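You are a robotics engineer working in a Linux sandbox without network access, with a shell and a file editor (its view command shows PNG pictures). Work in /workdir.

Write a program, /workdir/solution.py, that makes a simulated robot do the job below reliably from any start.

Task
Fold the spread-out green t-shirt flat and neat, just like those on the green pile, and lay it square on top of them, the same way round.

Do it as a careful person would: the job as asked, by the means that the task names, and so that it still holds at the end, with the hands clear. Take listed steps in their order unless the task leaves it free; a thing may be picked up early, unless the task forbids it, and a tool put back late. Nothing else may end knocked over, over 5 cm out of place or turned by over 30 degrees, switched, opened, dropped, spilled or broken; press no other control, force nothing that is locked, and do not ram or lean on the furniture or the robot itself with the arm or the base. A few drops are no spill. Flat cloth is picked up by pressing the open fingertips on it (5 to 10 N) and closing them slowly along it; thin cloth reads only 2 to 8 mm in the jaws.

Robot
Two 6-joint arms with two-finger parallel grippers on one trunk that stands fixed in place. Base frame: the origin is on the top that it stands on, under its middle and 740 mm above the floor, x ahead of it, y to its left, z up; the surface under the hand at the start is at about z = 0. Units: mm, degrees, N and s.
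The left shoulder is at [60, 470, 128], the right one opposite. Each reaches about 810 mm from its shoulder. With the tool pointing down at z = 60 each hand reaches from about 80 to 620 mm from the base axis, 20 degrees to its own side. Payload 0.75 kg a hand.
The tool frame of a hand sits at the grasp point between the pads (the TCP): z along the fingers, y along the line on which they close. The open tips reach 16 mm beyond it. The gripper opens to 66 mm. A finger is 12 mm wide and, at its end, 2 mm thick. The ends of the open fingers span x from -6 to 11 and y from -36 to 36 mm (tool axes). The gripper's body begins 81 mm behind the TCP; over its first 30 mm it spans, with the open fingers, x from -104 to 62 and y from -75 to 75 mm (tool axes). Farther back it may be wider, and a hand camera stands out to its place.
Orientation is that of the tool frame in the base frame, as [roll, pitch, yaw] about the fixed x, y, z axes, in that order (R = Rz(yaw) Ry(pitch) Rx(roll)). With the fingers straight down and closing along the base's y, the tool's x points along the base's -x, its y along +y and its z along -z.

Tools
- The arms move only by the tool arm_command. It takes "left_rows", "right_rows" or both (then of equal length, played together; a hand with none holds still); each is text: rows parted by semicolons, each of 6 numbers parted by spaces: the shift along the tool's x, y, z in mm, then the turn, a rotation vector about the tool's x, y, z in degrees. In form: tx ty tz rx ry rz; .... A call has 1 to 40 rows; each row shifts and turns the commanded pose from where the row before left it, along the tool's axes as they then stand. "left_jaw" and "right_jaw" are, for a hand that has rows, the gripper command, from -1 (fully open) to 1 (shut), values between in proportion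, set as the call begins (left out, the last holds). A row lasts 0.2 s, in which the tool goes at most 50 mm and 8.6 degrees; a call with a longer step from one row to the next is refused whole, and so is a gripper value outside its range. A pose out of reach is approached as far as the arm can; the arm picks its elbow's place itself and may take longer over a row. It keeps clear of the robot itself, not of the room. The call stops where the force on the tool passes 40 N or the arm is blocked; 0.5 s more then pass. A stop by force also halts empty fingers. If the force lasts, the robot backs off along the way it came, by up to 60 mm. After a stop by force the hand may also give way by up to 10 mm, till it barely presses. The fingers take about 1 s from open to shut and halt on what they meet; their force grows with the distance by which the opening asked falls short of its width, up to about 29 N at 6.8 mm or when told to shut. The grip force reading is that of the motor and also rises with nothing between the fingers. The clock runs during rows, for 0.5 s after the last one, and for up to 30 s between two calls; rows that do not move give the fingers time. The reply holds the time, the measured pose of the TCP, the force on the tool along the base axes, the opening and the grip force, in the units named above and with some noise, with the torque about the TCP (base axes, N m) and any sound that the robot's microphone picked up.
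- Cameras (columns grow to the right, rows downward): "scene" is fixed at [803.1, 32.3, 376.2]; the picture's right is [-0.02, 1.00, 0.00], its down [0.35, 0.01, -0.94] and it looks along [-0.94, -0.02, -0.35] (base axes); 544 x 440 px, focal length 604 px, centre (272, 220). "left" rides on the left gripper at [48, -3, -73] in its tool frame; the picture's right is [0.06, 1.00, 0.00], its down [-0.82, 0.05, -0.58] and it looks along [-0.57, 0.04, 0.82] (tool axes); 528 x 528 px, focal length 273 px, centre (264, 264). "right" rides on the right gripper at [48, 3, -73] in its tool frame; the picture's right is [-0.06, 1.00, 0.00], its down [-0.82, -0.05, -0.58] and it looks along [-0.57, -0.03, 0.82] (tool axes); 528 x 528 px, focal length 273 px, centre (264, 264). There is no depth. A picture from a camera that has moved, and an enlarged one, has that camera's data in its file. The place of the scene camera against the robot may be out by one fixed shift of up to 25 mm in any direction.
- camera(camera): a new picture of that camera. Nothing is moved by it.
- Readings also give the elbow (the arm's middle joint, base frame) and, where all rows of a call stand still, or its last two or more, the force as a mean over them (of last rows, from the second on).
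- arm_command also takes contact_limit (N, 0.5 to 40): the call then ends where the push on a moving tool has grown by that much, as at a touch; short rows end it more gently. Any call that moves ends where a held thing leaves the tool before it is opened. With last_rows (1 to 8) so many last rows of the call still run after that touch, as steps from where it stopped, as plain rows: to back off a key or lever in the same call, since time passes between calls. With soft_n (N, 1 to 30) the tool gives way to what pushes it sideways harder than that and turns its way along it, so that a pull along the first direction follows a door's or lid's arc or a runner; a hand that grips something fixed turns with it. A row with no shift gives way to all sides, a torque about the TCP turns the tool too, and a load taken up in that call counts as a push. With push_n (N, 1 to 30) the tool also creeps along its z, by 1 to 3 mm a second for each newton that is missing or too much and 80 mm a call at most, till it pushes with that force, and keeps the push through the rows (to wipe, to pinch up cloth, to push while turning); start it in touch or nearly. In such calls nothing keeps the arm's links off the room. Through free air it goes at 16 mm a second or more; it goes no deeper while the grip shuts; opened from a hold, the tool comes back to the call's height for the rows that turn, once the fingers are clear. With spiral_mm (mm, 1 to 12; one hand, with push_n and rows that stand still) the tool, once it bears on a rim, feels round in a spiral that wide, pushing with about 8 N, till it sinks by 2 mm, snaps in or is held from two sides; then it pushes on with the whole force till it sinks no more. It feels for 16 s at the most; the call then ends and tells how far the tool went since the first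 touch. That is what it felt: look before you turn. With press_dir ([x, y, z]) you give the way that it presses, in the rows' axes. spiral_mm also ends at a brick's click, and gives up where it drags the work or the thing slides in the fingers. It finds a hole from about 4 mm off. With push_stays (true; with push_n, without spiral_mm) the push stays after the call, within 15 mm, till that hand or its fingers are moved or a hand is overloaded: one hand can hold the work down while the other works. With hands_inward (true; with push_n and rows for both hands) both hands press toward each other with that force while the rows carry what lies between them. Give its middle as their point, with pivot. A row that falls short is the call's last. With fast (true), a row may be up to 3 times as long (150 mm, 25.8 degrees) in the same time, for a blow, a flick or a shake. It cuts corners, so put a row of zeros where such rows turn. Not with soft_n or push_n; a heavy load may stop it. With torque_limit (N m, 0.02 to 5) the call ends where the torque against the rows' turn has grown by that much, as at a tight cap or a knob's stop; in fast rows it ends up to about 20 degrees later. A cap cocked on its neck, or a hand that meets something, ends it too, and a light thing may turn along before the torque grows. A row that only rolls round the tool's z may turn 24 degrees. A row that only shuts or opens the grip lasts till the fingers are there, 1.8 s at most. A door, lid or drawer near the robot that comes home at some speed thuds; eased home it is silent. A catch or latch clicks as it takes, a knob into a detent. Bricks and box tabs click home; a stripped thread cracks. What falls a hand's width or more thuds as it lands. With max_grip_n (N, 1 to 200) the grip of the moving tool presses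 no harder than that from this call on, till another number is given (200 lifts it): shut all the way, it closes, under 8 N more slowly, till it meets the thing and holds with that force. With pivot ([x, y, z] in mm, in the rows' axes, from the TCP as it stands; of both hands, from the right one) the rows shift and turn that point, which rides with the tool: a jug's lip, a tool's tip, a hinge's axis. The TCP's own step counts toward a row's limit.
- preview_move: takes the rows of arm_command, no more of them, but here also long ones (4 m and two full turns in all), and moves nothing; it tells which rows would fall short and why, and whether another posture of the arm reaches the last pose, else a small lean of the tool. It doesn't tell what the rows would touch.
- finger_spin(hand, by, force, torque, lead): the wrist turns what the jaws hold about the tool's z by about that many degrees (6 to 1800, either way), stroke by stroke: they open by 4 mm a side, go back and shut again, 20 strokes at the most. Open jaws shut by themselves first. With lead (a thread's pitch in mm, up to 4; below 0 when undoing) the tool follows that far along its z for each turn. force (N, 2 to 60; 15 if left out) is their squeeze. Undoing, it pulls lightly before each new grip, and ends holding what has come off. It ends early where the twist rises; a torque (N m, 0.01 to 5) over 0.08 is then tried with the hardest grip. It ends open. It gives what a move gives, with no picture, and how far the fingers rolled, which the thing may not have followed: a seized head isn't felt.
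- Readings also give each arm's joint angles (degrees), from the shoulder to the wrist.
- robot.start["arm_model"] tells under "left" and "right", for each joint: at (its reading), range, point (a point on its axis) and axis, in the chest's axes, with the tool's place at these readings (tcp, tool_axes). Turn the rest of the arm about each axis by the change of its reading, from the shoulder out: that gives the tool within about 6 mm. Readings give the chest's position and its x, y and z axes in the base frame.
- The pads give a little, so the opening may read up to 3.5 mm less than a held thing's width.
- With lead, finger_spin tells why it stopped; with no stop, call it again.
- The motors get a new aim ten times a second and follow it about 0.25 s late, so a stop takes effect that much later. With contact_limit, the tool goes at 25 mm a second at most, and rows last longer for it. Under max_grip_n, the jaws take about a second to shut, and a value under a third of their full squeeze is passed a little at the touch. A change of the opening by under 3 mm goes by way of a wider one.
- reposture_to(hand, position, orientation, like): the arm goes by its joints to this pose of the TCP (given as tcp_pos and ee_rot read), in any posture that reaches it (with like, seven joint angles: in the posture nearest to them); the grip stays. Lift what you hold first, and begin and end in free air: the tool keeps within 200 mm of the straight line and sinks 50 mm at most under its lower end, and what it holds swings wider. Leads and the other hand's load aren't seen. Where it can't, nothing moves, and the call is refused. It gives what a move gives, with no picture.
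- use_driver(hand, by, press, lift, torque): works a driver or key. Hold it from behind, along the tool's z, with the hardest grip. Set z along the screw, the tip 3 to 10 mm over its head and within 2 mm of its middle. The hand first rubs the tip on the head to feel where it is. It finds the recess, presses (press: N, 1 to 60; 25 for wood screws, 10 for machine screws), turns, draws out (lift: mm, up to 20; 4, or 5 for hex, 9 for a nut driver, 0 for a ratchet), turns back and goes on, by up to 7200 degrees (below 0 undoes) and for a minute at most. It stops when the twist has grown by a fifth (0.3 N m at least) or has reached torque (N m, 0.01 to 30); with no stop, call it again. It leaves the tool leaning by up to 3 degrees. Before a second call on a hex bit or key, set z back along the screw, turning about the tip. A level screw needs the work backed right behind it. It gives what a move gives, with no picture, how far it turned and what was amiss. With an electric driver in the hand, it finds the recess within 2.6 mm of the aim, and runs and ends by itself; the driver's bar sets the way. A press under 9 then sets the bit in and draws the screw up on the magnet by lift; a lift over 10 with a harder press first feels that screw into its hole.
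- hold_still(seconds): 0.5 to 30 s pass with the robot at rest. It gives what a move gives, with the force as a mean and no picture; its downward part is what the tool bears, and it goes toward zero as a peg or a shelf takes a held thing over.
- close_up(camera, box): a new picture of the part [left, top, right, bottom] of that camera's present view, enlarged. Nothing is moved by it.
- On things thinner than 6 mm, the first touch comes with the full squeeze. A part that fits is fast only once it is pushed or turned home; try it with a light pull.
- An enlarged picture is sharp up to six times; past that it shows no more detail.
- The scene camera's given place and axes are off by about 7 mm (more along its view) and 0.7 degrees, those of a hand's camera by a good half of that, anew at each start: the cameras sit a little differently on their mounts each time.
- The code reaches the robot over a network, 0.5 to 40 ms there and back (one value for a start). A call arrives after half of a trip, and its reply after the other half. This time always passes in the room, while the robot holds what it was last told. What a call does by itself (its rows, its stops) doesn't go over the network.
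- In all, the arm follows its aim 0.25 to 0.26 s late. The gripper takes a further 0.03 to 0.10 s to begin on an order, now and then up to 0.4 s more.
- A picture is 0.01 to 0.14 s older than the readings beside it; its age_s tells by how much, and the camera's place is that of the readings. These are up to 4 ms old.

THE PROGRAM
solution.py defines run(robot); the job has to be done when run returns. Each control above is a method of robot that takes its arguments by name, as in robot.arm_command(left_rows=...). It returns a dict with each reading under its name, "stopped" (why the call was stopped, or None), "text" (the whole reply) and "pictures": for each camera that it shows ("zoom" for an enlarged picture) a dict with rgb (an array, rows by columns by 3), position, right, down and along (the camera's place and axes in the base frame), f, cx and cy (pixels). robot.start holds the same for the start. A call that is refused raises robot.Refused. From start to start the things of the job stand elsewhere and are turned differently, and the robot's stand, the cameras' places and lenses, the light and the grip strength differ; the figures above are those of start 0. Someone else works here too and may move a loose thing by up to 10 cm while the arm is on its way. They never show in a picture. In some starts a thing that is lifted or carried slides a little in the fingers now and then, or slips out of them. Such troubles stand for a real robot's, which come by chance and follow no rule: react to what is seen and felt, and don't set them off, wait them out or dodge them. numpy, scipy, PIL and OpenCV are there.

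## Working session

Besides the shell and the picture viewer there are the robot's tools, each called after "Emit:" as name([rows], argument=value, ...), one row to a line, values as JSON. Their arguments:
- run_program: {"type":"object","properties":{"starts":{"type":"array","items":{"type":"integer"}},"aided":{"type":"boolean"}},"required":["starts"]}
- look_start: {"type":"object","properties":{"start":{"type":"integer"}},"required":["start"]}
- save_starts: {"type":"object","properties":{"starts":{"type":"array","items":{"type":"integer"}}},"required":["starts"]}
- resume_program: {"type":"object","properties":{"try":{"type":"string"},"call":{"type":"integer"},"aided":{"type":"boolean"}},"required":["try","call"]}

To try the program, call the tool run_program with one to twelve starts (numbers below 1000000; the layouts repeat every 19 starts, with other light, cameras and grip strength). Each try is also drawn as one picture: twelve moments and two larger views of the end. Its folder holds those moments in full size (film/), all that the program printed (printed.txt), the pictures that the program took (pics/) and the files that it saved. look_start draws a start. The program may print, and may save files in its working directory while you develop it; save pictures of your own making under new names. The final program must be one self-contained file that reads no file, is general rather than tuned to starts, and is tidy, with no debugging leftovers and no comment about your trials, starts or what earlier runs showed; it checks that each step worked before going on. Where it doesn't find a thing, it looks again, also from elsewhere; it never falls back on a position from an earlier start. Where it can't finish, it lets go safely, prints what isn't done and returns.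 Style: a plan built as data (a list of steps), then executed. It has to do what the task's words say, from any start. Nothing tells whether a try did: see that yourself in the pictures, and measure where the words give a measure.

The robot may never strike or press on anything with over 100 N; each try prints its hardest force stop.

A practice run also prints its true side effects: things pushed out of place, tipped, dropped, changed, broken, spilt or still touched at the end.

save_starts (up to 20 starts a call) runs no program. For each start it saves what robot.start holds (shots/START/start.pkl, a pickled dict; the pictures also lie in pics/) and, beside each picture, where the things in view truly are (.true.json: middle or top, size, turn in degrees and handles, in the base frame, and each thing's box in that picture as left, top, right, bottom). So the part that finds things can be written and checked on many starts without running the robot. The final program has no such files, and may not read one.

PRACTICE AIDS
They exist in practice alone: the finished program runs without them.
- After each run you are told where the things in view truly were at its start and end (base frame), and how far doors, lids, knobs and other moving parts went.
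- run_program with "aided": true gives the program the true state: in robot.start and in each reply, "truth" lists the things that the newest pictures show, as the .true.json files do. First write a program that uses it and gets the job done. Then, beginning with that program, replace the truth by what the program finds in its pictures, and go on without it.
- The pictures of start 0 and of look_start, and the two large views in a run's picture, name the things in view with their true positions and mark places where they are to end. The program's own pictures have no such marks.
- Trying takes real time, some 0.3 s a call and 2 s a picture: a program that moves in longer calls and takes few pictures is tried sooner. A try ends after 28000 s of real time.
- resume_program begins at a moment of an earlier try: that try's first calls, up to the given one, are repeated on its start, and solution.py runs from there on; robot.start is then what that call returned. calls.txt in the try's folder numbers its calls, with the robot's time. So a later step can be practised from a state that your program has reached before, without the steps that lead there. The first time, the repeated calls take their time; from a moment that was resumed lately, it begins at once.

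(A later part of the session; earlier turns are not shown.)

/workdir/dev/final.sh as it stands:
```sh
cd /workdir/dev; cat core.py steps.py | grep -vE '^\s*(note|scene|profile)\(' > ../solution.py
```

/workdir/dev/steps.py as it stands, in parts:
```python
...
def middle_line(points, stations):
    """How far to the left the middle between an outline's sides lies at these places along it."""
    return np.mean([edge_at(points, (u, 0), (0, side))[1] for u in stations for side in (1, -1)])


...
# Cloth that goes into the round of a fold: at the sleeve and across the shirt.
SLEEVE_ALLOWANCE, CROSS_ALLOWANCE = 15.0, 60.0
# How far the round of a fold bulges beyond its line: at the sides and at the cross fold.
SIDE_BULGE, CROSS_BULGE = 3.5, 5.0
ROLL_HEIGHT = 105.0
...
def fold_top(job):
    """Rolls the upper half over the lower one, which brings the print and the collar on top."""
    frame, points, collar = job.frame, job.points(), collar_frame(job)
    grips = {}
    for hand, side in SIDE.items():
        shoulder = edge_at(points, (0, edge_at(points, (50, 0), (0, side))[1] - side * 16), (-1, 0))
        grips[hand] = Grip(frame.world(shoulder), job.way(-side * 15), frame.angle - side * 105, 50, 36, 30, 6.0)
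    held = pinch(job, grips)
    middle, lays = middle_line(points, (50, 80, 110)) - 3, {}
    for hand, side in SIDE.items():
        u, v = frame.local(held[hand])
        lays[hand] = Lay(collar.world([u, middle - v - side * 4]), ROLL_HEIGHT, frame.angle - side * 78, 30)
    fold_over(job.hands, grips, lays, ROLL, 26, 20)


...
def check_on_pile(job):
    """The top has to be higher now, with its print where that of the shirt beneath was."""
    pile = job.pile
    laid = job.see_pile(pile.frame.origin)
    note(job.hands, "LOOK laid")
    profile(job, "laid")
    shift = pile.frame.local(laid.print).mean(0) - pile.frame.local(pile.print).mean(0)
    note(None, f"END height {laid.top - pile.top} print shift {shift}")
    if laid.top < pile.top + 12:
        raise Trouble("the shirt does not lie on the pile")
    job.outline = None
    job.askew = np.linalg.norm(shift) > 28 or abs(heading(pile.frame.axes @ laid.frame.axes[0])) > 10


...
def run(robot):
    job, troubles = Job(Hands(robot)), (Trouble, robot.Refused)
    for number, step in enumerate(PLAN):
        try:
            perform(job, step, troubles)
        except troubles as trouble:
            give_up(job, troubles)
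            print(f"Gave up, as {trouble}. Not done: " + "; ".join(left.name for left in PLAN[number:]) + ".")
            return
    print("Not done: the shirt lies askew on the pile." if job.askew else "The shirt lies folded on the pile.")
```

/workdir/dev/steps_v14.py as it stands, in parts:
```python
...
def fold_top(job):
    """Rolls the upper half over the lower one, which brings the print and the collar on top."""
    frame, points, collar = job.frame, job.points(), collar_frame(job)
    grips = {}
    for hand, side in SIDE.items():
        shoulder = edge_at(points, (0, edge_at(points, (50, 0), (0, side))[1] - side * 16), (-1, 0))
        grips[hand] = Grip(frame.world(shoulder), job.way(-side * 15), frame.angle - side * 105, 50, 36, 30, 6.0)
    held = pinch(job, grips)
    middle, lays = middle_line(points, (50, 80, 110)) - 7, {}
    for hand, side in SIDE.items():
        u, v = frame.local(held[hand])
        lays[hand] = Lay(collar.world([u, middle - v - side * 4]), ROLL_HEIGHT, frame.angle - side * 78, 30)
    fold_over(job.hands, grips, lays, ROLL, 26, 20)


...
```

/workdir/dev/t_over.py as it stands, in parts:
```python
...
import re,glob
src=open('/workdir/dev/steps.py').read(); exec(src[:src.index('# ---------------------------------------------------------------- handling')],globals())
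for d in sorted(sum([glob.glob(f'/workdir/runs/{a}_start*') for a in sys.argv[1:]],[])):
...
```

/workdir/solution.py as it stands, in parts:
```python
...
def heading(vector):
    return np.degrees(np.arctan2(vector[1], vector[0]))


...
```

View /workdir/pics/t.png

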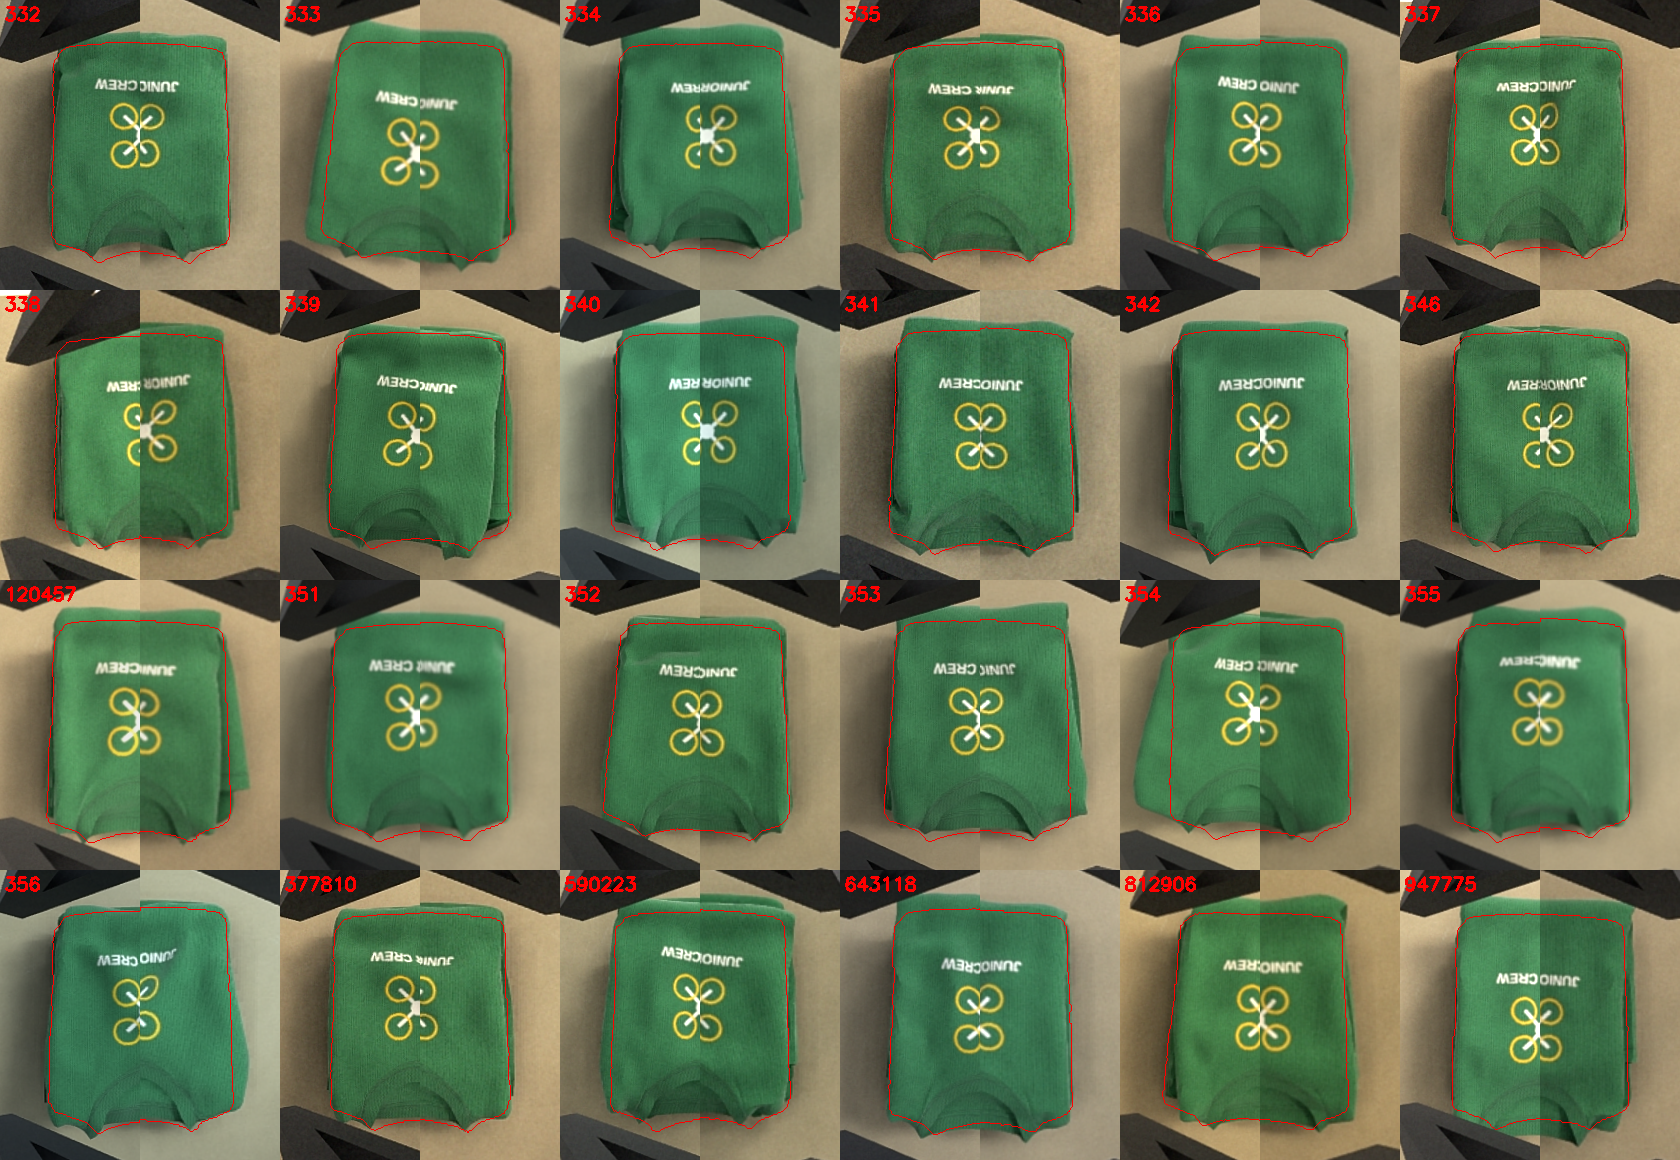

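```bash
cd /workdir; cp dev/steps.py dev/steps_v16_final4.py; python3 - <<'EOF'
p='/workdir/dev/steps.py'; s=open(p).read()
def rep(a,b):
    global s
    assert s.count(a)==1,a
    s=s.replace(a,b)
rep("SLEEVE_ALLOWANCE, CROSS_ALLOWANCE = 15.0, 60.0","SLEEVE_ALLOWANCE, CROSS_ALLOWANCE = 15.0, 55.0")
rep("SIDE_BULGE, CROSS_BULGE = 3.5, 5.0","SIDE_BULGE, CROSS_BULGE = 4.5, 8.0")
rep("middle_line(points, (50, 80, 110)) - 3, {}","middle_line(points, (50, 80, 110)) - 7, {}")
rep('''"""The top has to be higher now, with its print where that of the shirt beneath was."""''','''"""The top has to be higher now, of the same size, with its print where that of the shirt beneath was."""''')
rep('''    job.askew = np.linalg.norm(shift) > 28 or abs(heading(pile.frame.axes @ laid.frame.axes[0])) > 10
''','''    misfit = max(abs(laid.length - pile.length), abs(laid.width - pile.width))
    job.askew = misfit > 20 or np.linalg.norm(shift) > 28 or abs(heading(pile.frame.axes @ laid.frame.axes[0])) > 10
''')
rep('''print("Not done: the shirt lies askew on the pile." if job.askew else "The shirt lies folded on the pile.")''','''print("Not done: the shirt does not lie square on the pile." if job.askew else "The shirt lies folded on the pile.")''')
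open(p,'w').write(s)
EOF
sh dev/final.sh; diff dev/final_v4.py solution.py; python3 -c "import ast;ast.parse(open('solution.py').read())" && cp solution.py dev/final_v5.py; awk 'length>120' solution.py | wc -l
```

```text
876c876
< SLEEVE_ALLOWANCE, CROSS_ALLOWANCE = 15.0, 60.0
---
> SLEEVE_ALLOWANCE, CROSS_ALLOWANCE = 15.0, 55.0
878c878
< SIDE_BULGE, CROSS_BULGE = 3.5, 5.0
---
> SIDE_BULGE, CROSS_BULGE = 4.5, 8.0
1061c1061
<     middle, lays = middle_line(points, (50, 80, 110)) - 3, {}
---
>     middle, lays = middle_line(points, (50, 80, 110)) - 7, {}
1158c1158
<     """The top has to be higher now, with its print where that of the shirt beneath was."""
---
>     """The top has to be higher now, of the same size, with its print where that of the shirt beneath was."""
1165c1165,1166
<     job.askew = np.linalg.norm(shift) > 28 or abs(heading(pile.frame.axes @ laid.frame.axes[0])) > 10
---
>     misfit = max(abs(laid.length - pile.length), abs(laid.width - pile.width))
>     job.askew = misfit > 20 or np.linalg.norm(shift) > 28 or abs(heading(pile.frame.axes @ laid.frame.axes[0])) > 10
1234c1235
<     print("Not done: the shirt lies askew on the pile." if job.askew else "The shirt lies folded on the pile.")
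---
>     print("Not done: the shirt does not lie square on the pile." if job.askew else "The shirt lies folded on the pile.")
0
```

Emit:
run_program(starts=[357,358,359,360,361,362,363,364,365,366])

```text
start 357: the program ran to its end; ended at 346 s after 229 calls; force stops 0; side effects: none; picture: runs/067_start357/film.png
truly, at the start (base frame, mm): green t-shirt middle [323.0, 5.0, 2.0], its own corners (two of the hem, then the upper outer ends) [[93.0, 174.0, 2.0], [90.0, -159.0, 2.0], [435.0, -249.0, 3.0], [440.0, 256.0, 3.0]], the middle of its top edge [526.0, 3.0, 2.0], 100% lying open; folded green t-shirt middle [374.0, 409.0, 52.0], turned 90.0 degrees; folded green t-shirt middle [368.0, 415.0, 31.0], turned 91.0 degrees; folded green t-shirt middle [365.0, 411.0, 10.0], turned 89.0 degrees
truly, at the end (base frame, mm): green t-shirt middle [374.0, 403.0, 74.0], its own corners (two of the hem, then the upper outer ends) [[287.0, 385.0, 72.0], [296.0, 443.0, 73.0], [343.0, 352.0, 72.0], [340.0, 456.0, 81.0]], the middle of its top edge [266.0, 401.0, 64.0], 27% lying open; folded green t-shirt middle [373.0, 406.0, 52.0], turned 87.0 degrees; folded green t-shirt middle [360.0, 411.0, 31.0], turned 90.0 degrees; folded green t-shirt middle [358.0, 409.0, 10.0], turned 90.0 degrees
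The shirt lies folded on the pile.

start 358: the program ran to its end; ended at 360 s after 244 calls; force stops 0; side effects: none; picture: runs/067_start358/film.png
truly, at the start (base frame, mm): green t-shirt middle [283.0, -2.0, 2.0], its own corners (two of the hem, then the upper outer ends) [[50.0, 163.0, 2.0], [53.0, -170.0, 2.0], [400.0, -254.0, 3.0], [396.0, 251.0, 3.0]], the middle of its top edge [486.0, -1.0, 2.0], 100% lying open; folded green t-shirt middle [324.0, 409.0, 52.0], turned 90.0 degrees; folded green t-shirt middle [318.0, 415.0, 31.0], turned 91.0 degrees; folded green t-shirt middle [315.0, 411.0, 10.0], turned 89.0 degrees
truly, at the end (base frame, mm): green t-shirt middle [321.0, 407.0, 74.0], its own corners (two of the hem, then the upper outer ends) [[222.0, 392.0, 72.0], [226.0, 438.0, 72.0], [307.0, 358.0, 71.0], [299.0, 449.0, 75.0]], the middle of its top edge [217.0, 401.0, 72.0], 27% lying open; folded green t-shirt middle [310.0, 406.0, 52.0], turned 90.0 degrees; folded green t-shirt middle [304.0, 410.0, 31.0], turned 90.0 degrees; folded green t-shirt middle [302.0, 409.0, 10.0], turned 91.0 degrees
Cloth clings to the left hand.
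Cloth clings to the left hand.
The shirt lies folded on the pile.

start 359: the program ran to its end; ended at 395 s after 256 calls; force stops 0; side effects: none; picture: runs/067_start359/film.png
truly, at the start (base frame, mm): green t-shirt middle [325.0, -41.0, 2.0], its own corners (two of the hem, then the upper outer ends) [[94.0, 126.0, 2.0], [93.0, -207.0, 2.0], [439.0, -294.0, 3.0], [440.0, 211.0, 3.0]], the middle of its top edge [528.0, -41.0, 2.0], 100% lying open; folded green t-shirt middle [374.0, 409.0, 52.0], turned 90.0 degrees; folded green t-shirt middle [368.0, 415.0, 31.0], turned 91.0 degrees; folded green t-shirt middle [365.0, 411.0, 10.0], turned 89.0 degrees
truly, at the end (base frame, mm): green t-shirt middle [385.0, 411.0, 74.0], its own corners (two of the hem, then the upper outer ends) [[326.0, 371.0, 73.0], [324.0, 441.0, 71.0], [365.0, 382.0, 70.0], [339.0, 462.0, 76.0]], the middle of its top edge [257.0, 401.0, 63.0], 29% lying open; folded green t-shirt middle [372.0, 415.0, 52.0], turned 91.0 degrees; folded green t-shirt middle [359.0, 418.0, 31.0], turned 91.0 degrees; folded green t-shirt middle [358.0, 417.0, 10.0], turned 91.0 degrees
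While trying to lay the shirt on the pile: the right hand holds too little cloth.
The shirt lies folded on the pile.

start 360: the program ran to its end; ended at 344 s after 229 calls; force stops 0; side effects: none; picture: runs/067_start360/film.png
truly, at the start (base frame, mm): green t-shirt middle [278.0, 35.0, 2.0], its own corners (two of the hem, then the upper outer ends) [[48.0, 203.0, 2.0], [45.0, -130.0, 2.0], [391.0, -218.0, 3.0], [395.0, 286.0, 3.0]], the middle of its top edge [481.0, 33.0, 2.0], 100% lying open; folded green t-shirt middle [374.0, 459.0, 52.0], turned 90.0 degrees; folded green t-shirt middle [368.0, 465.0, 31.0], turned 91.0 degrees; folded green t-shirt middle [365.0, 461.0, 10.0], turned 89.0 degrees
truly, at the end (base frame, mm): green t-shirt middle [375.0, 463.0, 74.0], its own corners (two of the hem, then the upper outer ends) [[276.0, 454.0, 72.0], [295.0, 508.0, 71.0], [355.0, 398.0, 71.0], [332.0, 507.0, 78.0]], the middle of its top edge [266.0, 457.0, 73.0], 26% lying open; folded green t-shirt middle [357.0, 460.0, 52.0], turned 90.0 degrees; folded green t-shirt middle [351.0, 464.0, 31.0], turned 91.0 degrees; folded green t-shirt middle [351.0, 464.0, 10.0], turned 91.0 degrees
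The shirt lies folded on the pile.

start 361: the program ran to its end; ended at 359 s after 229 calls; force stops 0; side effects: none; picture: runs/067_start361/film.png
truly, at the start (base frame, mm): green t-shirt middle [319.0, 12.0, 2.0], its own corners (two of the hem, then the upper outer ends) [[81.0, 170.0, 2.0], [94.0, -163.0, 2.0], [443.0, -236.0, 3.0], [424.0, 269.0, 3.0]], the middle of its top edge [522.0, 20.0, 2.0], 100% lying open; folded green t-shirt middle [374.0, 409.0, 52.0], turned 90.0 degrees; folded green t-shirt middle [368.0, 415.0, 31.0], turned 91.0 degrees; folded green t-shirt middle [365.0, 411.0, 10.0], turned 89.0 degrees
truly, at the end (base frame, mm): green t-shirt middle [382.0, 406.0, 75.0], its own corners (two of the hem, then the upper outer ends) [[289.0, 372.0, 72.0], [295.0, 432.0, 71.0], [406.0, 344.0, 72.0], [361.0, 458.0, 75.0]], the middle of its top edge [269.0, 404.0, 64.0], 25% lying open; folded green t-shirt middle [372.0, 414.0, 52.0], turned 89.0 degrees; folded green t-shirt middle [360.0, 417.0, 31.0], turned 90.0 degrees; folded green t-shirt middle [358.0, 416.0, 10.0], turned 90.0 degrees
The shirt lies folded on the pile.

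start 362: the program ran to its end; ended at 345 s after 229 calls; force stops 0; side effects: none; picture: runs/067_start362/film.png
truly, at the start (base frame, mm): green t-shirt middle [282.0, 20.0, 2.0], its own corners (two of the hem, then the upper outer ends) [[21.0, 135.0, 2.0], [90.0, -190.0, 2.0], [446.0, -203.0, 3.0], [342.0, 291.0, 3.0]], the middle of its top edge [481.0, 62.0, 2.0], 100% lying open; folded green t-shirt middle [374.0, 459.0, 52.0], turned 90.0 degrees; folded green t-shirt middle [368.0, 465.0, 31.0], turned 91.0 degrees; folded green t-shirt middle [365.0, 461.0, 10.0], turned 89.0 degrees
truly, at the end (base frame, mm): green t-shirt middle [371.0, 454.0, 75.0], its own corners (two of the hem, then the upper outer ends) [[285.0, 434.0, 71.0], [290.0, 479.0, 73.0], [374.0, 434.0, 70.0], [341.0, 501.0, 76.0]], the middle of its top edge [261.0, 467.0, 64.0], 26% lying open; folded green t-shirt middle [376.0, 453.0, 52.0], turned 88.0 degrees; folded green t-shirt middle [361.0, 458.0, 31.0], turned 90.0 degrees; folded green t-shirt middle [360.0, 458.0, 10.0], turned 90.0 degrees
The shirt lies folded on the pile.

start 363: the program ran to its end; ended at 343 s after 227 calls; force stops 0; side effects: none; picture: runs/067_start363/film.png
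truly, at the start (base frame, mm): green t-shirt middle [284.0, -69.0, 2.0], its own corners (two of the hem, then the upper outer ends) [[53.0, 99.0, 2.0], [52.0, -234.0, 2.0], [397.0, -322.0, 3.0], [400.0, 183.0, 3.0]], the middle of its top edge [487.0, -70.0, 2.0], 100% lying open; folded green t-shirt middle [324.0, 359.0, 52.0], turned 90.0 degrees; folded green t-shirt middle [318.0, 365.0, 31.0], turned 91.0 degrees; folded green t-shirt middle [315.0, 361.0, 10.0], turned 89.0 degrees
truly, at the end (base frame, mm): green t-shirt middle [331.0, 358.0, 74.0], its own corners (two of the hem, then the upper outer ends) [[237.0, 341.0, 72.0], [239.0, 385.0, 72.0], [330.0, 307.0, 71.0], [308.0, 406.0, 75.0]], the middle of its top edge [226.0, 358.0, 68.0], 26% lying open; folded green t-shirt middle [334.0, 359.0, 52.0], turned 90.0 degrees; folded green t-shirt middle [315.0, 364.0, 31.0], turned 90.0 degrees; folded green t-shirt middle [312.0, 363.0, 10.0], turned 90.0 degrees
The shirt lies folded on the pile.

start 364: the program ran to its end; ended at 400 s after 255 calls; force stops 0; side effects: none; picture: runs/067_start364/film.png
truly, at the start (base frame, mm): green t-shirt middle [264.0, 73.0, 2.0], its own corners (two of the hem, then the upper outer ends) [[13.0, 209.0, 2.0], [56.0, -122.0, 2.0], [410.0, -163.0, 3.0], [346.0, 338.0, 3.0]], the middle of its top edge [465.0, 99.0, 2.0], 100% lying open; folded green t-shirt middle [324.0, 509.0, 52.0], turned 90.0 degrees; folded green t-shirt middle [318.0, 515.0, 31.0], turned 91.0 degrees; folded green t-shirt middle [315.0, 511.0, 10.0], turned 89.0 degrees
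truly, at the end (base frame, mm): green t-shirt middle [330.0, 506.0, 76.0], its own corners (two of the hem, then the upper outer ends) [[243.0, 488.0, 73.0], [247.0, 544.0, 73.0], [350.0, 544.0, 78.0], [354.0, 438.0, 72.0]], the middle of its top edge [214.0, 518.0, 65.0], 26% lying open; folded green t-shirt middle [315.0, 510.0, 52.0], turned 90.0 degrees; folded green t-shirt middle [304.0, 513.0, 31.0], turned 91.0 degrees; folded green t-shirt middle [303.0, 513.0, 10.0], turned 91.0 degrees
While trying to lay the shirt on the pile: the left hand holds too little cloth.
The shirt lies folded on the pile.

start 365: the program ran to its end; ended at 346 s after 231 calls; force stops 0; side effects: none; picture: runs/067_start365/film.png
truly, at the start (base frame, mm): green t-shirt middle [320.0, 83.0, 2.0], its own corners (two of the hem, then the upper outer ends) [[70.0, 221.0, 2.0], [110.0, -110.0, 2.0], [464.0, -154.0, 3.0], [404.0, 347.0, 3.0]], the middle of its top edge [522.0, 107.0, 2.0], 100% lying open; folded green t-shirt middle [374.0, 509.0, 52.0], turned 90.0 degrees; folded green t-shirt middle [368.0, 515.0, 31.0], turned 91.0 degrees; folded green t-shirt middle [365.0, 511.0, 10.0], turned 89.0 degrees
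truly, at the end (base frame, mm): green t-shirt middle [385.0, 509.0, 75.0], its own corners (two of the hem, then the upper outer ends) [[303.0, 482.0, 71.0], [299.0, 536.0, 74.0], [391.0, 467.0, 71.0], [349.0, 560.0, 76.0]], the middle of its top edge [272.0, 514.0, 64.0], 26% lying open; folded green t-shirt middle [380.0, 509.0, 52.0], turned 89.0 degrees; folded green t-shirt middle [363.0, 513.0, 31.0], turned 90.0 degrees; folded green t-shirt middle [360.0, 513.0, 10.0], turned 90.0 degrees
The shirt lies folded on the pile.

start 366: the program ran to its end; ended at 339 s after 227 calls; force stops 0; side effects: none; picture: runs/067_start366/film.png
truly, at the start (base frame, mm): green t-shirt middle [316.0, -49.0, 2.0], its own corners (two of the hem, then the upper outer ends) [[90.0, 124.0, 2.0], [79.0, -208.0, 2.0], [423.0, -305.0, 3.0], [439.0, 199.0, 3.0]], the middle of its top edge [519.0, -56.0, 2.0], 100% lying open; folded green t-shirt middle [374.0, 359.0, 52.0], turned 90.0 degrees; folded green t-shirt middle [368.0, 365.0, 31.0], turned 91.0 degrees; folded green t-shirt middle [365.0, 361.0, 10.0], turned 89.0 degrees
truly, at the end (base frame, mm): green t-shirt middle [376.0, 362.0, 75.0], its own corners (two of the hem, then the upper outer ends) [[289.0, 329.0, 72.0], [287.0, 371.0, 73.0], [380.0, 342.0, 70.0], [345.0, 419.0, 76.0]], the middle of its top edge [270.0, 361.0, 64.0], 26% lying open; folded green t-shirt middle [377.0, 362.0, 52.0], turned 91.0 degrees; folded green t-shirt middle [356.0, 366.0, 31.0], turned 91.0 degrees; folded green t-shirt middle [354.0, 366.0, 10.0], turned 91.0 degrees
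The shirt lies folded on the pile.
```

```bash
cd /workdir; python3 dev/final_measure2.py 067; cp pics/t.png pics/m067.png; python3 dev/final_replay.py 067 | cut -c1-200; python3 dev/final_ends.py 067 357 358 359 360 361 362 && cp pics/t.png pics/e067a.png; python3 dev/final_ends.py 067 363 364 365 366 358 359 && cp pics/t.png pics/e067b.png
```

```text
start | pile box | beyond it: rear collar left right | growth in width | width at rear, middle, shoulders
    357 | 219 177 | [ 7  0  7 -4] | 3 | [172 175 179] pile 176
    358 | 226 187 | [ 5 -3 10  1] | 11 | [173 187 198] pile 187
    359 | 223 181 | [19  8  0 14] | 14 | [182 188 192] pile 181
    360 | 224 180 | [ 13 -10   4   1] | 5 | [170 181 183] pile 180
    361 | 216 178 | [ 7  0  1 11] | 12 | [172 181 190] pile 178
    362 | 225 183 | [4 0 6 1] | 7 | [174 180 189] pile 183
    363 | 219 179 | [10 -7  1 -1] | 0 | [171 175 179] pile 179
    364 | 218 175 | [15 -1  0  1] | 1 | [166 172 176] pile 175
    365 | 218 175 | [ 8 -3 -1  7] | 6 | [170 176 181] pile 175
    366 | 216 176 | [ 7 -3 -1  6] | 5 | [169 173 181] pile 176
mean [  9.5  -1.9   2.7   3.7   6.4 171.9 178.8 184.8 179. ] sd [4.5 4.5 3.6 5.3 4.4 4.  5.3 6.7 3.7]
357 top 61.0 94.0 n 1983 773 pile print [28. -1.] shift [-23.  -4.] turn -3.1 origin [2. 4.] size 213 176 -> 209 178
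358 top 61.0 99.0 n 1861 1221 pile print [26. -3.] shift [ 2. -1.] turn -1.7 origin [3. 2.] size 221 185 -> 207 179
359 top 61.0 91.0 n 1980 1171 pile print [27. -3.] shift [-11.  -7.] turn 1.9 origin [ 5. -4.] size 218 179 -> 234 185
360 top 62.0 94.0 n 1494 1035 pile print [23. -1.] shift [ 9. -6.] turn -0.5 origin [ 9. -0.] size 212 179 -> 214 182
361 top 61.0 90.0 n 2088 921 pile print [27. -2.] shift [-16.  -5.] turn 3.4 origin [ 5. -7.] size 213 177 -> 216 173
362 top 62.0 93.0 n 1924 1085 pile print [28. -2.] shift [-11.  10.] turn -2.6 origin [1. 1.] size 214 179 -> 214 184
363 top 62.0 93.0 n 1842 1229 pile print [27. -3.] shift [0. 5.] turn -0.5 origin [ 6. -0.] size 213 178 -> 207 178
364 top 62.0 98.0 n 1483 738 pile print [26.  0.] shift [ 1. -4.] turn -2.7 origin [ 7. -0.] size 210 174 -> 214 168
365 top 61.0 93.0 n 1922 1165 pile print [27. -3.] shift [-3.  5.] turn 1.5 origin [ 6. -3.] size 214 175 -> 212 181
366 top 61.0 94.0 n 1695 1006 pile print [25. -2.] shift [1. 8.] turn 2.0 origin [6. 3.] size 210 176 -> 206 168
(900, 1800, 3)
(900, 1800, 3)
```

View /workdir/pics/m067.png

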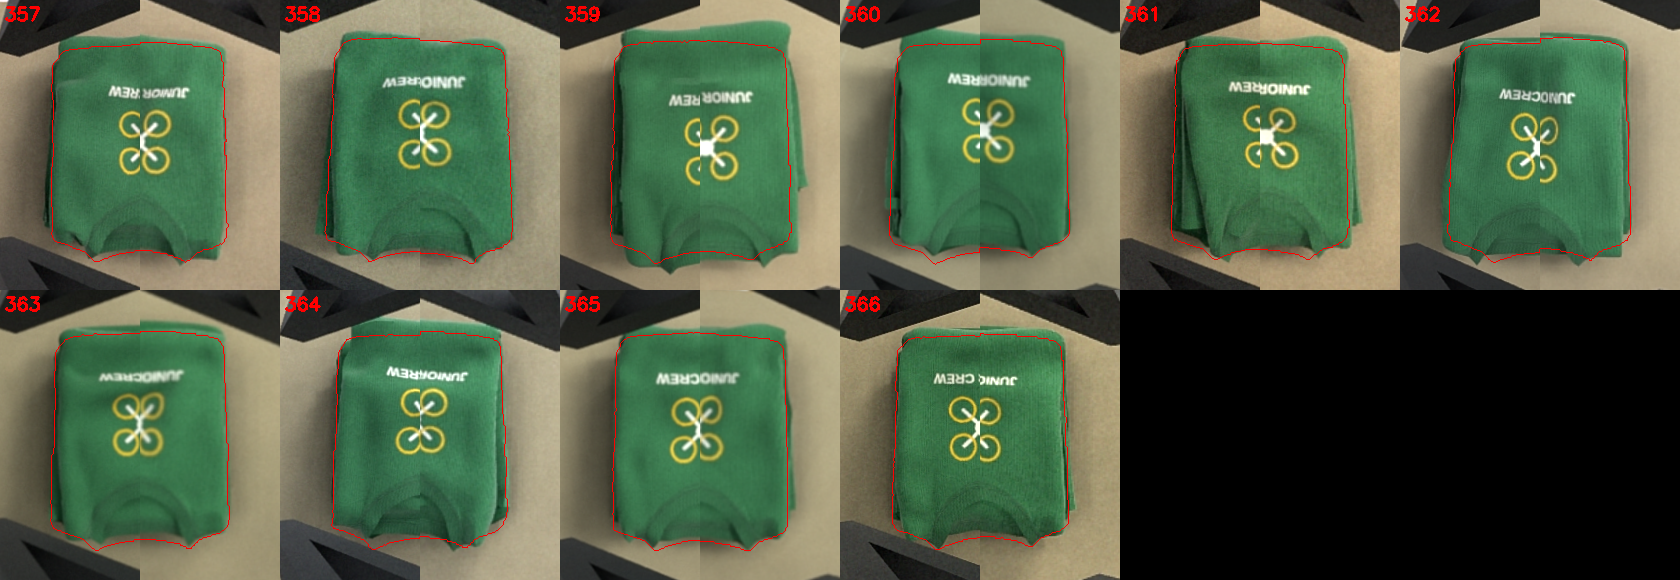

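View /workdir/pics/e067a.png

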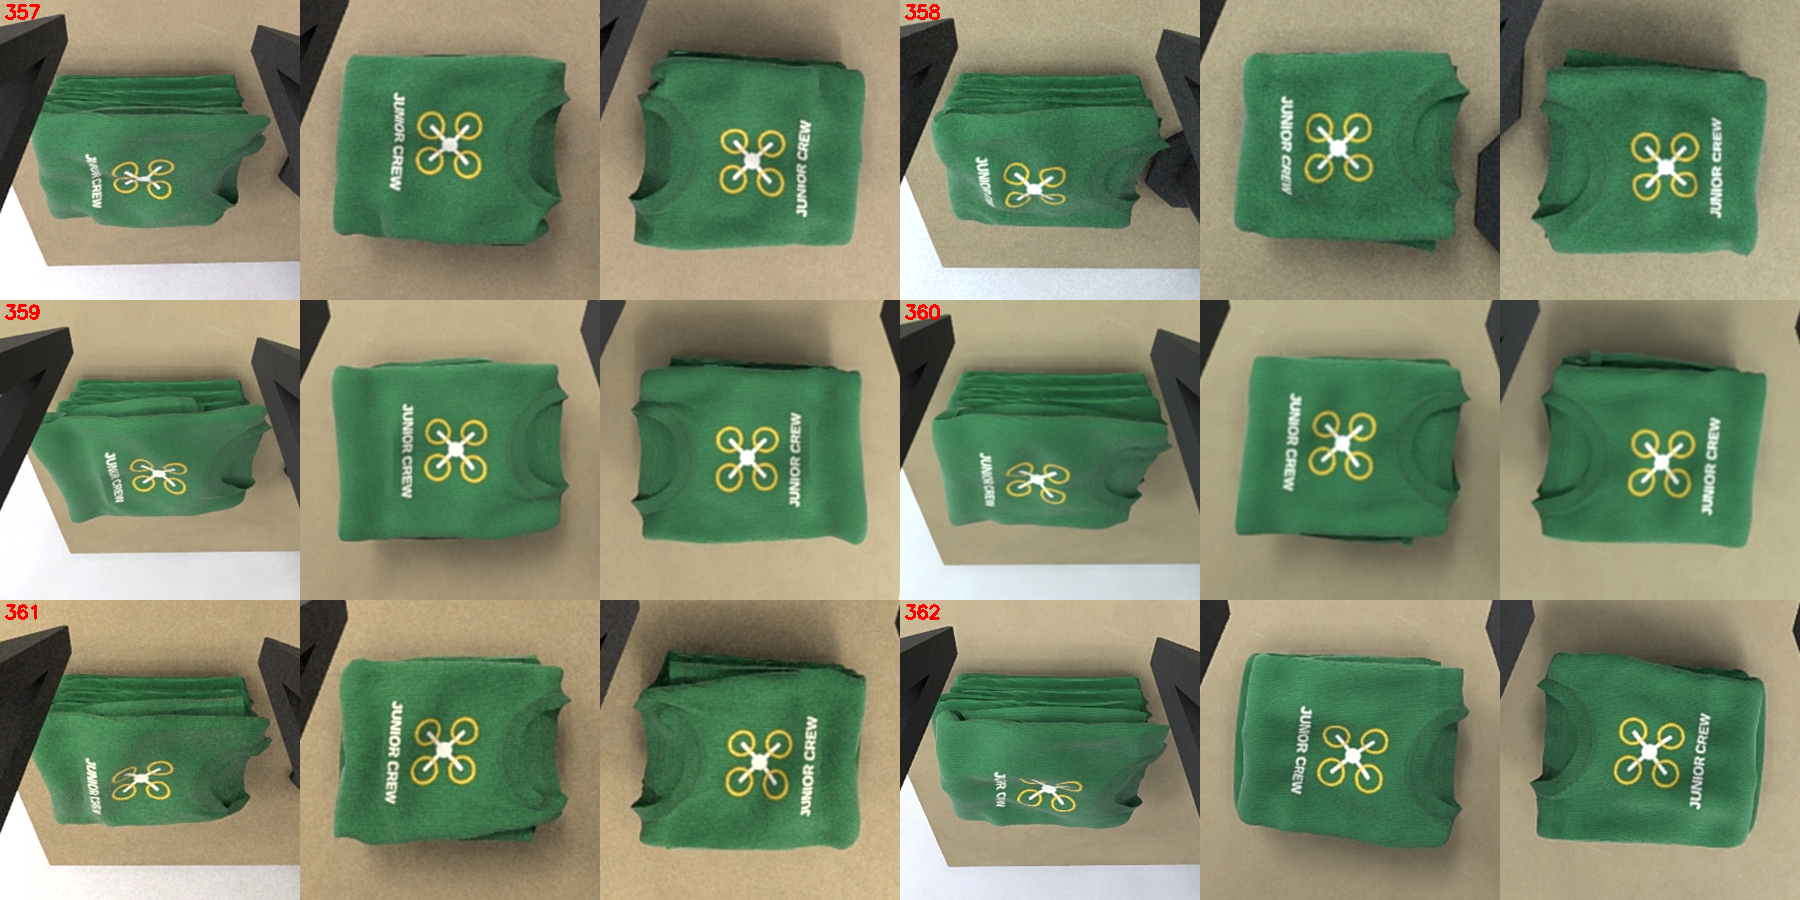

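View /workdir/pics/e067b.png

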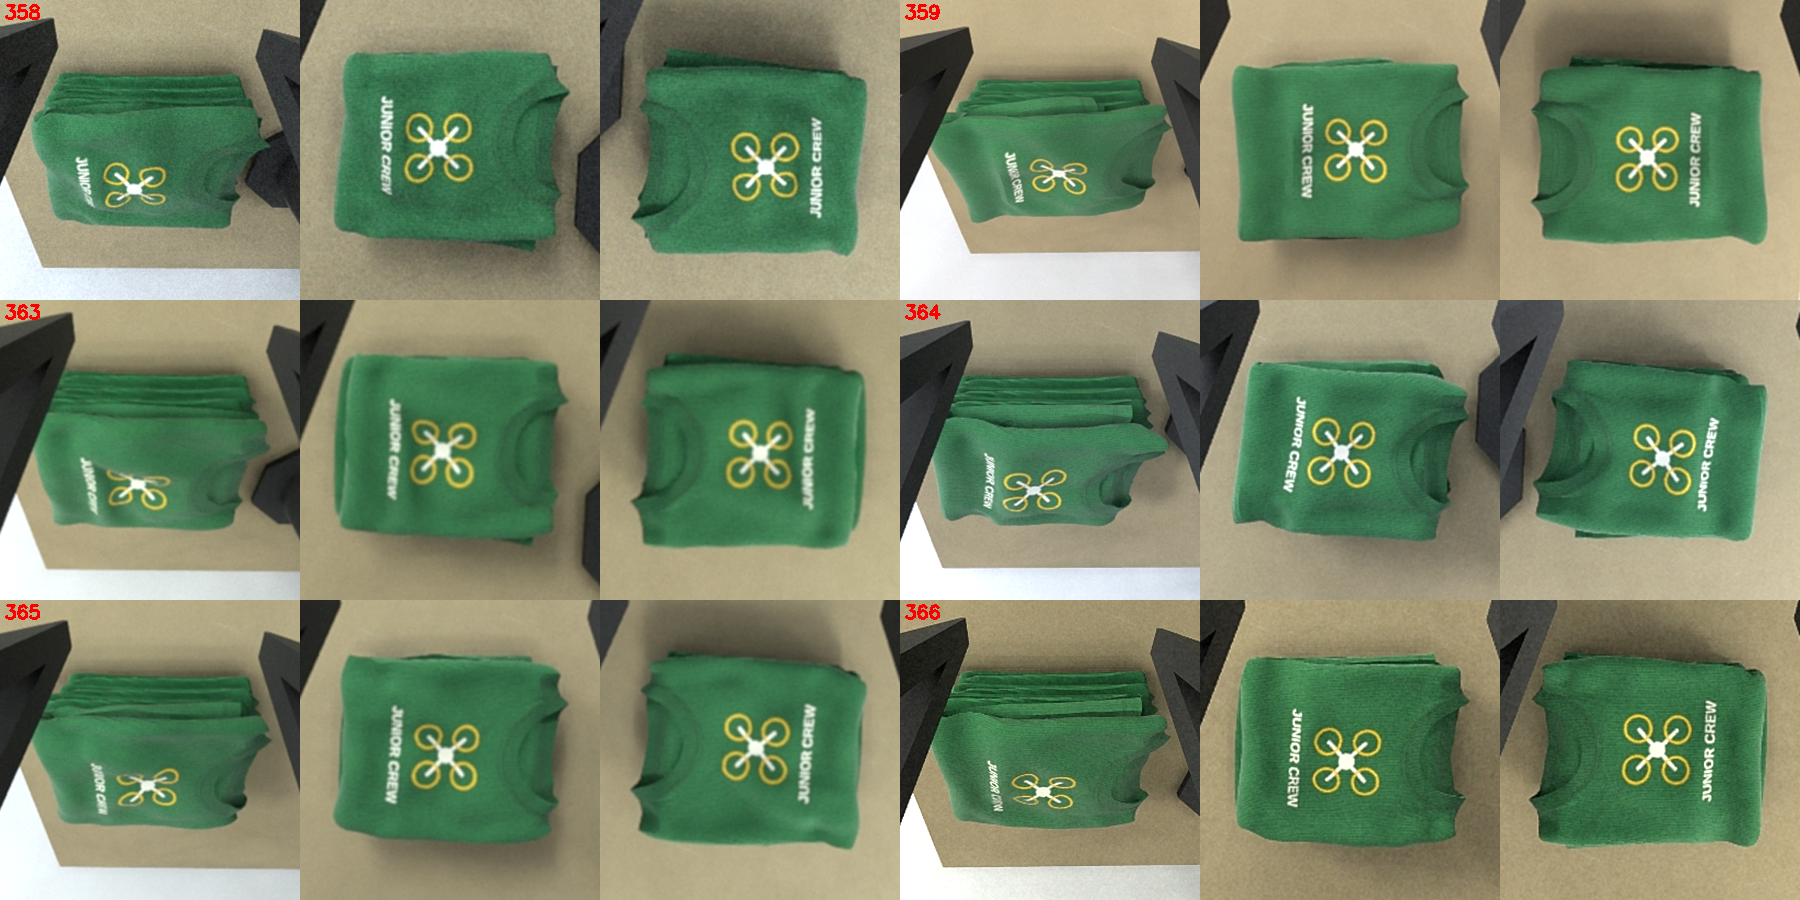

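Emit:
run_program(starts=[367,368,369,370,371,372,373,374])

```text
start 367: the program ran to its end; ended at 339 s after 227 calls; force stops 0; side effects: none; picture: runs/068_start367/film.png
truly, at the start (base frame, mm): green t-shirt middle [320.0, -40.0, 2.0], its own corners (two of the hem, then the upper outer ends) [[80.0, 114.0, 2.0], [98.0, -219.0, 2.0], [449.0, -285.0, 3.0], [421.0, 219.0, 3.0]], the middle of its top edge [523.0, -28.0, 2.0], 100% lying open; folded green t-shirt middle [374.0, 359.0, 52.0], turned 90.0 degrees; folded green t-shirt middle [368.0, 365.0, 31.0], turned 91.0 degrees; folded green t-shirt middle [365.0, 361.0, 10.0], turned 89.0 degrees
truly, at the end (base frame, mm): green t-shirt middle [376.0, 361.0, 75.0], its own corners (two of the hem, then the upper outer ends) [[295.0, 343.0, 72.0], [304.0, 375.0, 81.0], [384.0, 335.0, 72.0], [334.0, 399.0, 82.0]], the middle of its top edge [266.0, 365.0, 59.0], 26% lying open; folded green t-shirt middle [383.0, 357.0, 52.0], turned 88.0 degrees; folded green t-shirt middle [365.0, 359.0, 31.0], turned 90.0 degrees; folded green t-shirt middle [361.0, 358.0, 10.0], turned 91.0 degrees
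The shirt lies folded on the pile.

start 368: the program ran to its end; ended at 354 s after 229 calls; force stops 0; side effects: none; picture: runs/068_start368/film.png
truly, at the start (base frame, mm): green t-shirt middle [297.0, -35.0, 2.0], its own corners (two of the hem, then the upper outer ends) [[64.0, 130.0, 2.0], [67.0, -203.0, 2.0], [414.0, -286.0, 3.0], [410.0, 218.0, 3.0]], the middle of its top edge [500.0, -33.0, 2.0], 100% lying open; folded green t-shirt middle [324.0, 409.0, 52.0], turned 90.0 degrees; folded green t-shirt middle [318.0, 415.0, 31.0], turned 91.0 degrees; folded green t-shirt middle [315.0, 411.0, 10.0], turned 89.0 degrees
truly, at the end (base frame, mm): green t-shirt middle [323.0, 414.0, 74.0], its own corners (two of the hem, then the upper outer ends) [[233.0, 396.0, 71.0], [227.0, 435.0, 72.0], [318.0, 350.0, 71.0], [297.0, 476.0, 76.0]], the middle of its top edge [216.0, 423.0, 67.0], 25% lying open; folded green t-shirt middle [322.0, 413.0, 52.0], turned 89.0 degrees; folded green t-shirt middle [307.0, 418.0, 31.0], turned 90.0 degrees; folded green t-shirt middle [304.0, 417.0, 10.0], turned 91.0 degrees
The shirt lies folded on the pile.

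start 369: the program ran to its end; ended at 351 s after 228 calls; force stops 0; side effects: none; picture: runs/068_start369/film.png
truly, at the start (base frame, mm): green t-shirt middle [314.0, -54.0, 2.0], its own corners (two of the hem, then the upper outer ends) [[71.0, 96.0, 2.0], [95.0, -236.0, 2.0], [447.0, -297.0, 3.0], [411.0, 206.0, 3.0]], the middle of its top edge [516.0, -39.0, 2.0], 100% lying open; folded green t-shirt middle [374.0, 409.0, 52.0], turned 90.0 degrees; folded green t-shirt middle [368.0, 415.0, 31.0], turned 91.0 degrees; folded green t-shirt middle [365.0, 411.0, 10.0], turned 89.0 degrees
truly, at the end (base frame, mm): green t-shirt middle [392.0, 405.0, 76.0], its own corners (two of the hem, then the upper outer ends) [[297.0, 404.0, 72.0], [316.0, 454.0, 78.0], [424.0, 433.0, 77.0], [342.0, 436.0, 81.0]], the middle of its top edge [284.0, 400.0, 71.0], 26% lying open; folded green t-shirt middle [372.0, 405.0, 52.0], turned 88.0 degrees; folded green t-shirt middle [366.0, 406.0, 31.0], turned 91.0 degrees; folded green t-shirt middle [363.0, 406.0, 10.0], turned 91.0 degrees
The shirt lies folded on the pile.

start 370: the program ran to its end; ended at 396 s after 255 calls; force stops 0; side effects: none; picture: runs/068_start370/film.png
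truly, at the start (base frame, mm): green t-shirt middle [324.0, -100.0, 2.0], its own corners (two of the hem, then the upper outer ends) [[108.0, 87.0, 2.0], [79.0, -245.0, 2.0], [415.0, -361.0, 3.0], [459.0, 141.0, 3.0]], the middle of its top edge [526.0, -118.0, 2.0], 100% lying open; folded green t-shirt middle [374.0, 309.0, 52.0], turned 90.0 degrees; folded green t-shirt middle [368.0, 315.0, 31.0], turned 91.0 degrees; folded green t-shirt middle [365.0, 311.0, 10.0], turned 89.0 degrees
truly, at the end (base frame, mm): green t-shirt middle [395.0, 300.0, 74.0], its own corners (two of the hem, then the upper outer ends) [[335.0, 278.0, 73.0], [336.0, 339.0, 75.0], [345.0, 268.0, 72.0], [350.0, 335.0, 81.0]], the middle of its top edge [271.0, 309.0, 64.0], 29% lying open; folded green t-shirt middle [383.0, 305.0, 52.0], turned 88.0 degrees; folded green t-shirt middle [372.0, 309.0, 31.0], turned 89.0 degrees; folded green t-shirt middle [368.0, 307.0, 10.0], turned 90.0 degrees
While trying to lay the shirt on the pile: the right hand holds too little cloth.
The shirt lies folded on the pile.

start 371: the program ran to its end; ended at 415 s after 258 calls; force stops 0; side effects: none; picture: runs/068_start371/film.png
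truly, at the start (base frame, mm): green t-shirt middle [297.0, 20.0, 2.0], its own corners (two of the hem, then the upper outer ends) [[61.0, 180.0, 2.0], [71.0, -153.0, 2.0], [419.0, -229.0, 3.0], [404.0, 276.0, 3.0]], the middle of its top edge [500.0, 26.0, 2.0], 100% lying open; folded green t-shirt middle [374.0, 409.0, 52.0], turned 90.0 degrees; folded green t-shirt middle [368.0, 415.0, 31.0], turned 91.0 degrees; folded green t-shirt middle [365.0, 411.0, 10.0], turned 89.0 degrees
truly, at the end (base frame, mm): green t-shirt middle [390.0, 398.0, 74.0], its own corners (two of the hem, then the upper outer ends) [[326.0, 371.0, 71.0], [315.0, 421.0, 75.0], [384.0, 370.0, 71.0], [343.0, 452.0, 76.0]], the middle of its top edge [270.0, 384.0, 64.0], 27% lying open; folded green t-shirt middle [369.0, 399.0, 52.0], turned 90.0 degrees; folded green t-shirt middle [362.0, 402.0, 31.0], turned 91.0 degrees; folded green t-shirt middle [360.0, 401.0, 10.0], turned 91.0 degrees
While trying to lay the shirt on the pile: the right hand holds too little cloth.
The shirt lies folded on the pile.

start 372: the program ran to its end; ended at 388 s after 256 calls; force stops 0; side effects: none; picture: runs/068_start372/film.png
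truly, at the start (base frame, mm): green t-shirt middle [301.0, -2.0, 2.0], its own corners (two of the hem, then the upper outer ends) [[55.0, 141.0, 2.0], [87.0, -190.0, 2.0], [439.0, -243.0, 3.0], [391.0, 260.0, 3.0]], the middle of its top edge [503.0, 17.0, 2.0], 100% lying open; folded green t-shirt middle [374.0, 409.0, 52.0], turned 90.0 degrees; folded green t-shirt middle [368.0, 415.0, 31.0], turned 91.0 degrees; folded green t-shirt middle [365.0, 411.0, 10.0], turned 89.0 degrees
truly, at the end (base frame, mm): green t-shirt middle [390.0, 407.0, 75.0], its own corners (two of the hem, then the upper outer ends) [[308.0, 381.0, 73.0], [311.0, 445.0, 75.0], [394.0, 391.0, 70.0], [366.0, 447.0, 78.0]], the middle of its top edge [278.0, 408.0, 64.0], 27% lying open; folded green t-shirt middle [373.0, 412.0, 52.0], turned 88.0 degrees; folded green t-shirt middle [361.0, 416.0, 31.0], turned 90.0 degrees; folded green t-shirt middle [359.0, 415.0, 10.0], turned 90.0 degrees
While trying to lay the shirt on the pile: the right hand holds too little cloth.
The shirt lies folded on the pile.

start 373: the program ran to its end; ended at 348 s after 228 calls; force stops 0; side effects: none; picture: runs/068_start373/film.png
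truly, at the start (base frame, mm): green t-shirt middle [290.0, -15.0, 2.0], its own corners (two of the hem, then the upper outer ends) [[74.0, 172.0, 2.0], [45.0, -160.0, 2.0], [382.0, -276.0, 3.0], [426.0, 227.0, 3.0]], the middle of its top edge [492.0, -32.0, 2.0], 100% lying open; folded green t-shirt middle [374.0, 409.0, 52.0], turned 90.0 degrees; folded green t-shirt middle [368.0, 415.0, 31.0], turned 91.0 degrees; folded green t-shirt middle [365.0, 411.0, 10.0], turned 89.0 degrees
truly, at the end (base frame, mm): green t-shirt middle [375.0, 406.0, 74.0], its own corners (two of the hem, then the upper outer ends) [[295.0, 372.0, 71.0], [288.0, 419.0, 72.0], [379.0, 402.0, 67.0], [324.0, 451.0, 82.0]], the middle of its top edge [266.0, 418.0, 62.0], 28% lying open; folded green t-shirt middle [378.0, 407.0, 52.0], turned 87.0 degrees; folded green t-shirt middle [363.0, 412.0, 31.0], turned 89.0 degrees; folded green t-shirt middle [360.0, 409.0, 10.0], turned 90.0 degrees
The shirt lies folded on the pile.

start 374: the program ran to its end; ended at 347 s after 229 calls; force stops 0; side effects: none; picture: runs/068_start374/film.png
truly, at the start (base frame, mm): green t-shirt middle [289.0, 3.0, 2.0], its own corners (two of the hem, then the upper outer ends) [[50.0, 159.0, 2.0], [65.0, -174.0, 2.0], [415.0, -244.0, 3.0], [392.0, 260.0, 3.0]], the middle of its top edge [492.0, 12.0, 2.0], 100% lying open; folded green t-shirt middle [374.0, 409.0, 52.0], turned 90.0 degrees; folded green t-shirt middle [368.0, 415.0, 31.0], turned 91.0 degrees; folded green t-shirt middle [365.0, 411.0, 10.0], turned 89.0 degrees
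truly, at the end (base frame, mm): green t-shirt middle [376.0, 412.0, 74.0], its own corners (two of the hem, then the upper outer ends) [[287.0, 389.0, 76.0], [288.0, 459.0, 71.0], [351.0, 345.0, 72.0], [344.0, 468.0, 76.0]], the middle of its top edge [270.0, 415.0, 70.0], 26% lying open; folded green t-shirt middle [366.0, 410.0, 52.0], turned 89.0 degrees; folded green t-shirt middle [356.0, 415.0, 31.0], turned 90.0 degrees; folded green t-shirt middle [354.0, 414.0, 10.0], turned 90.0 degrees
The shirt lies folded on the pile.
```

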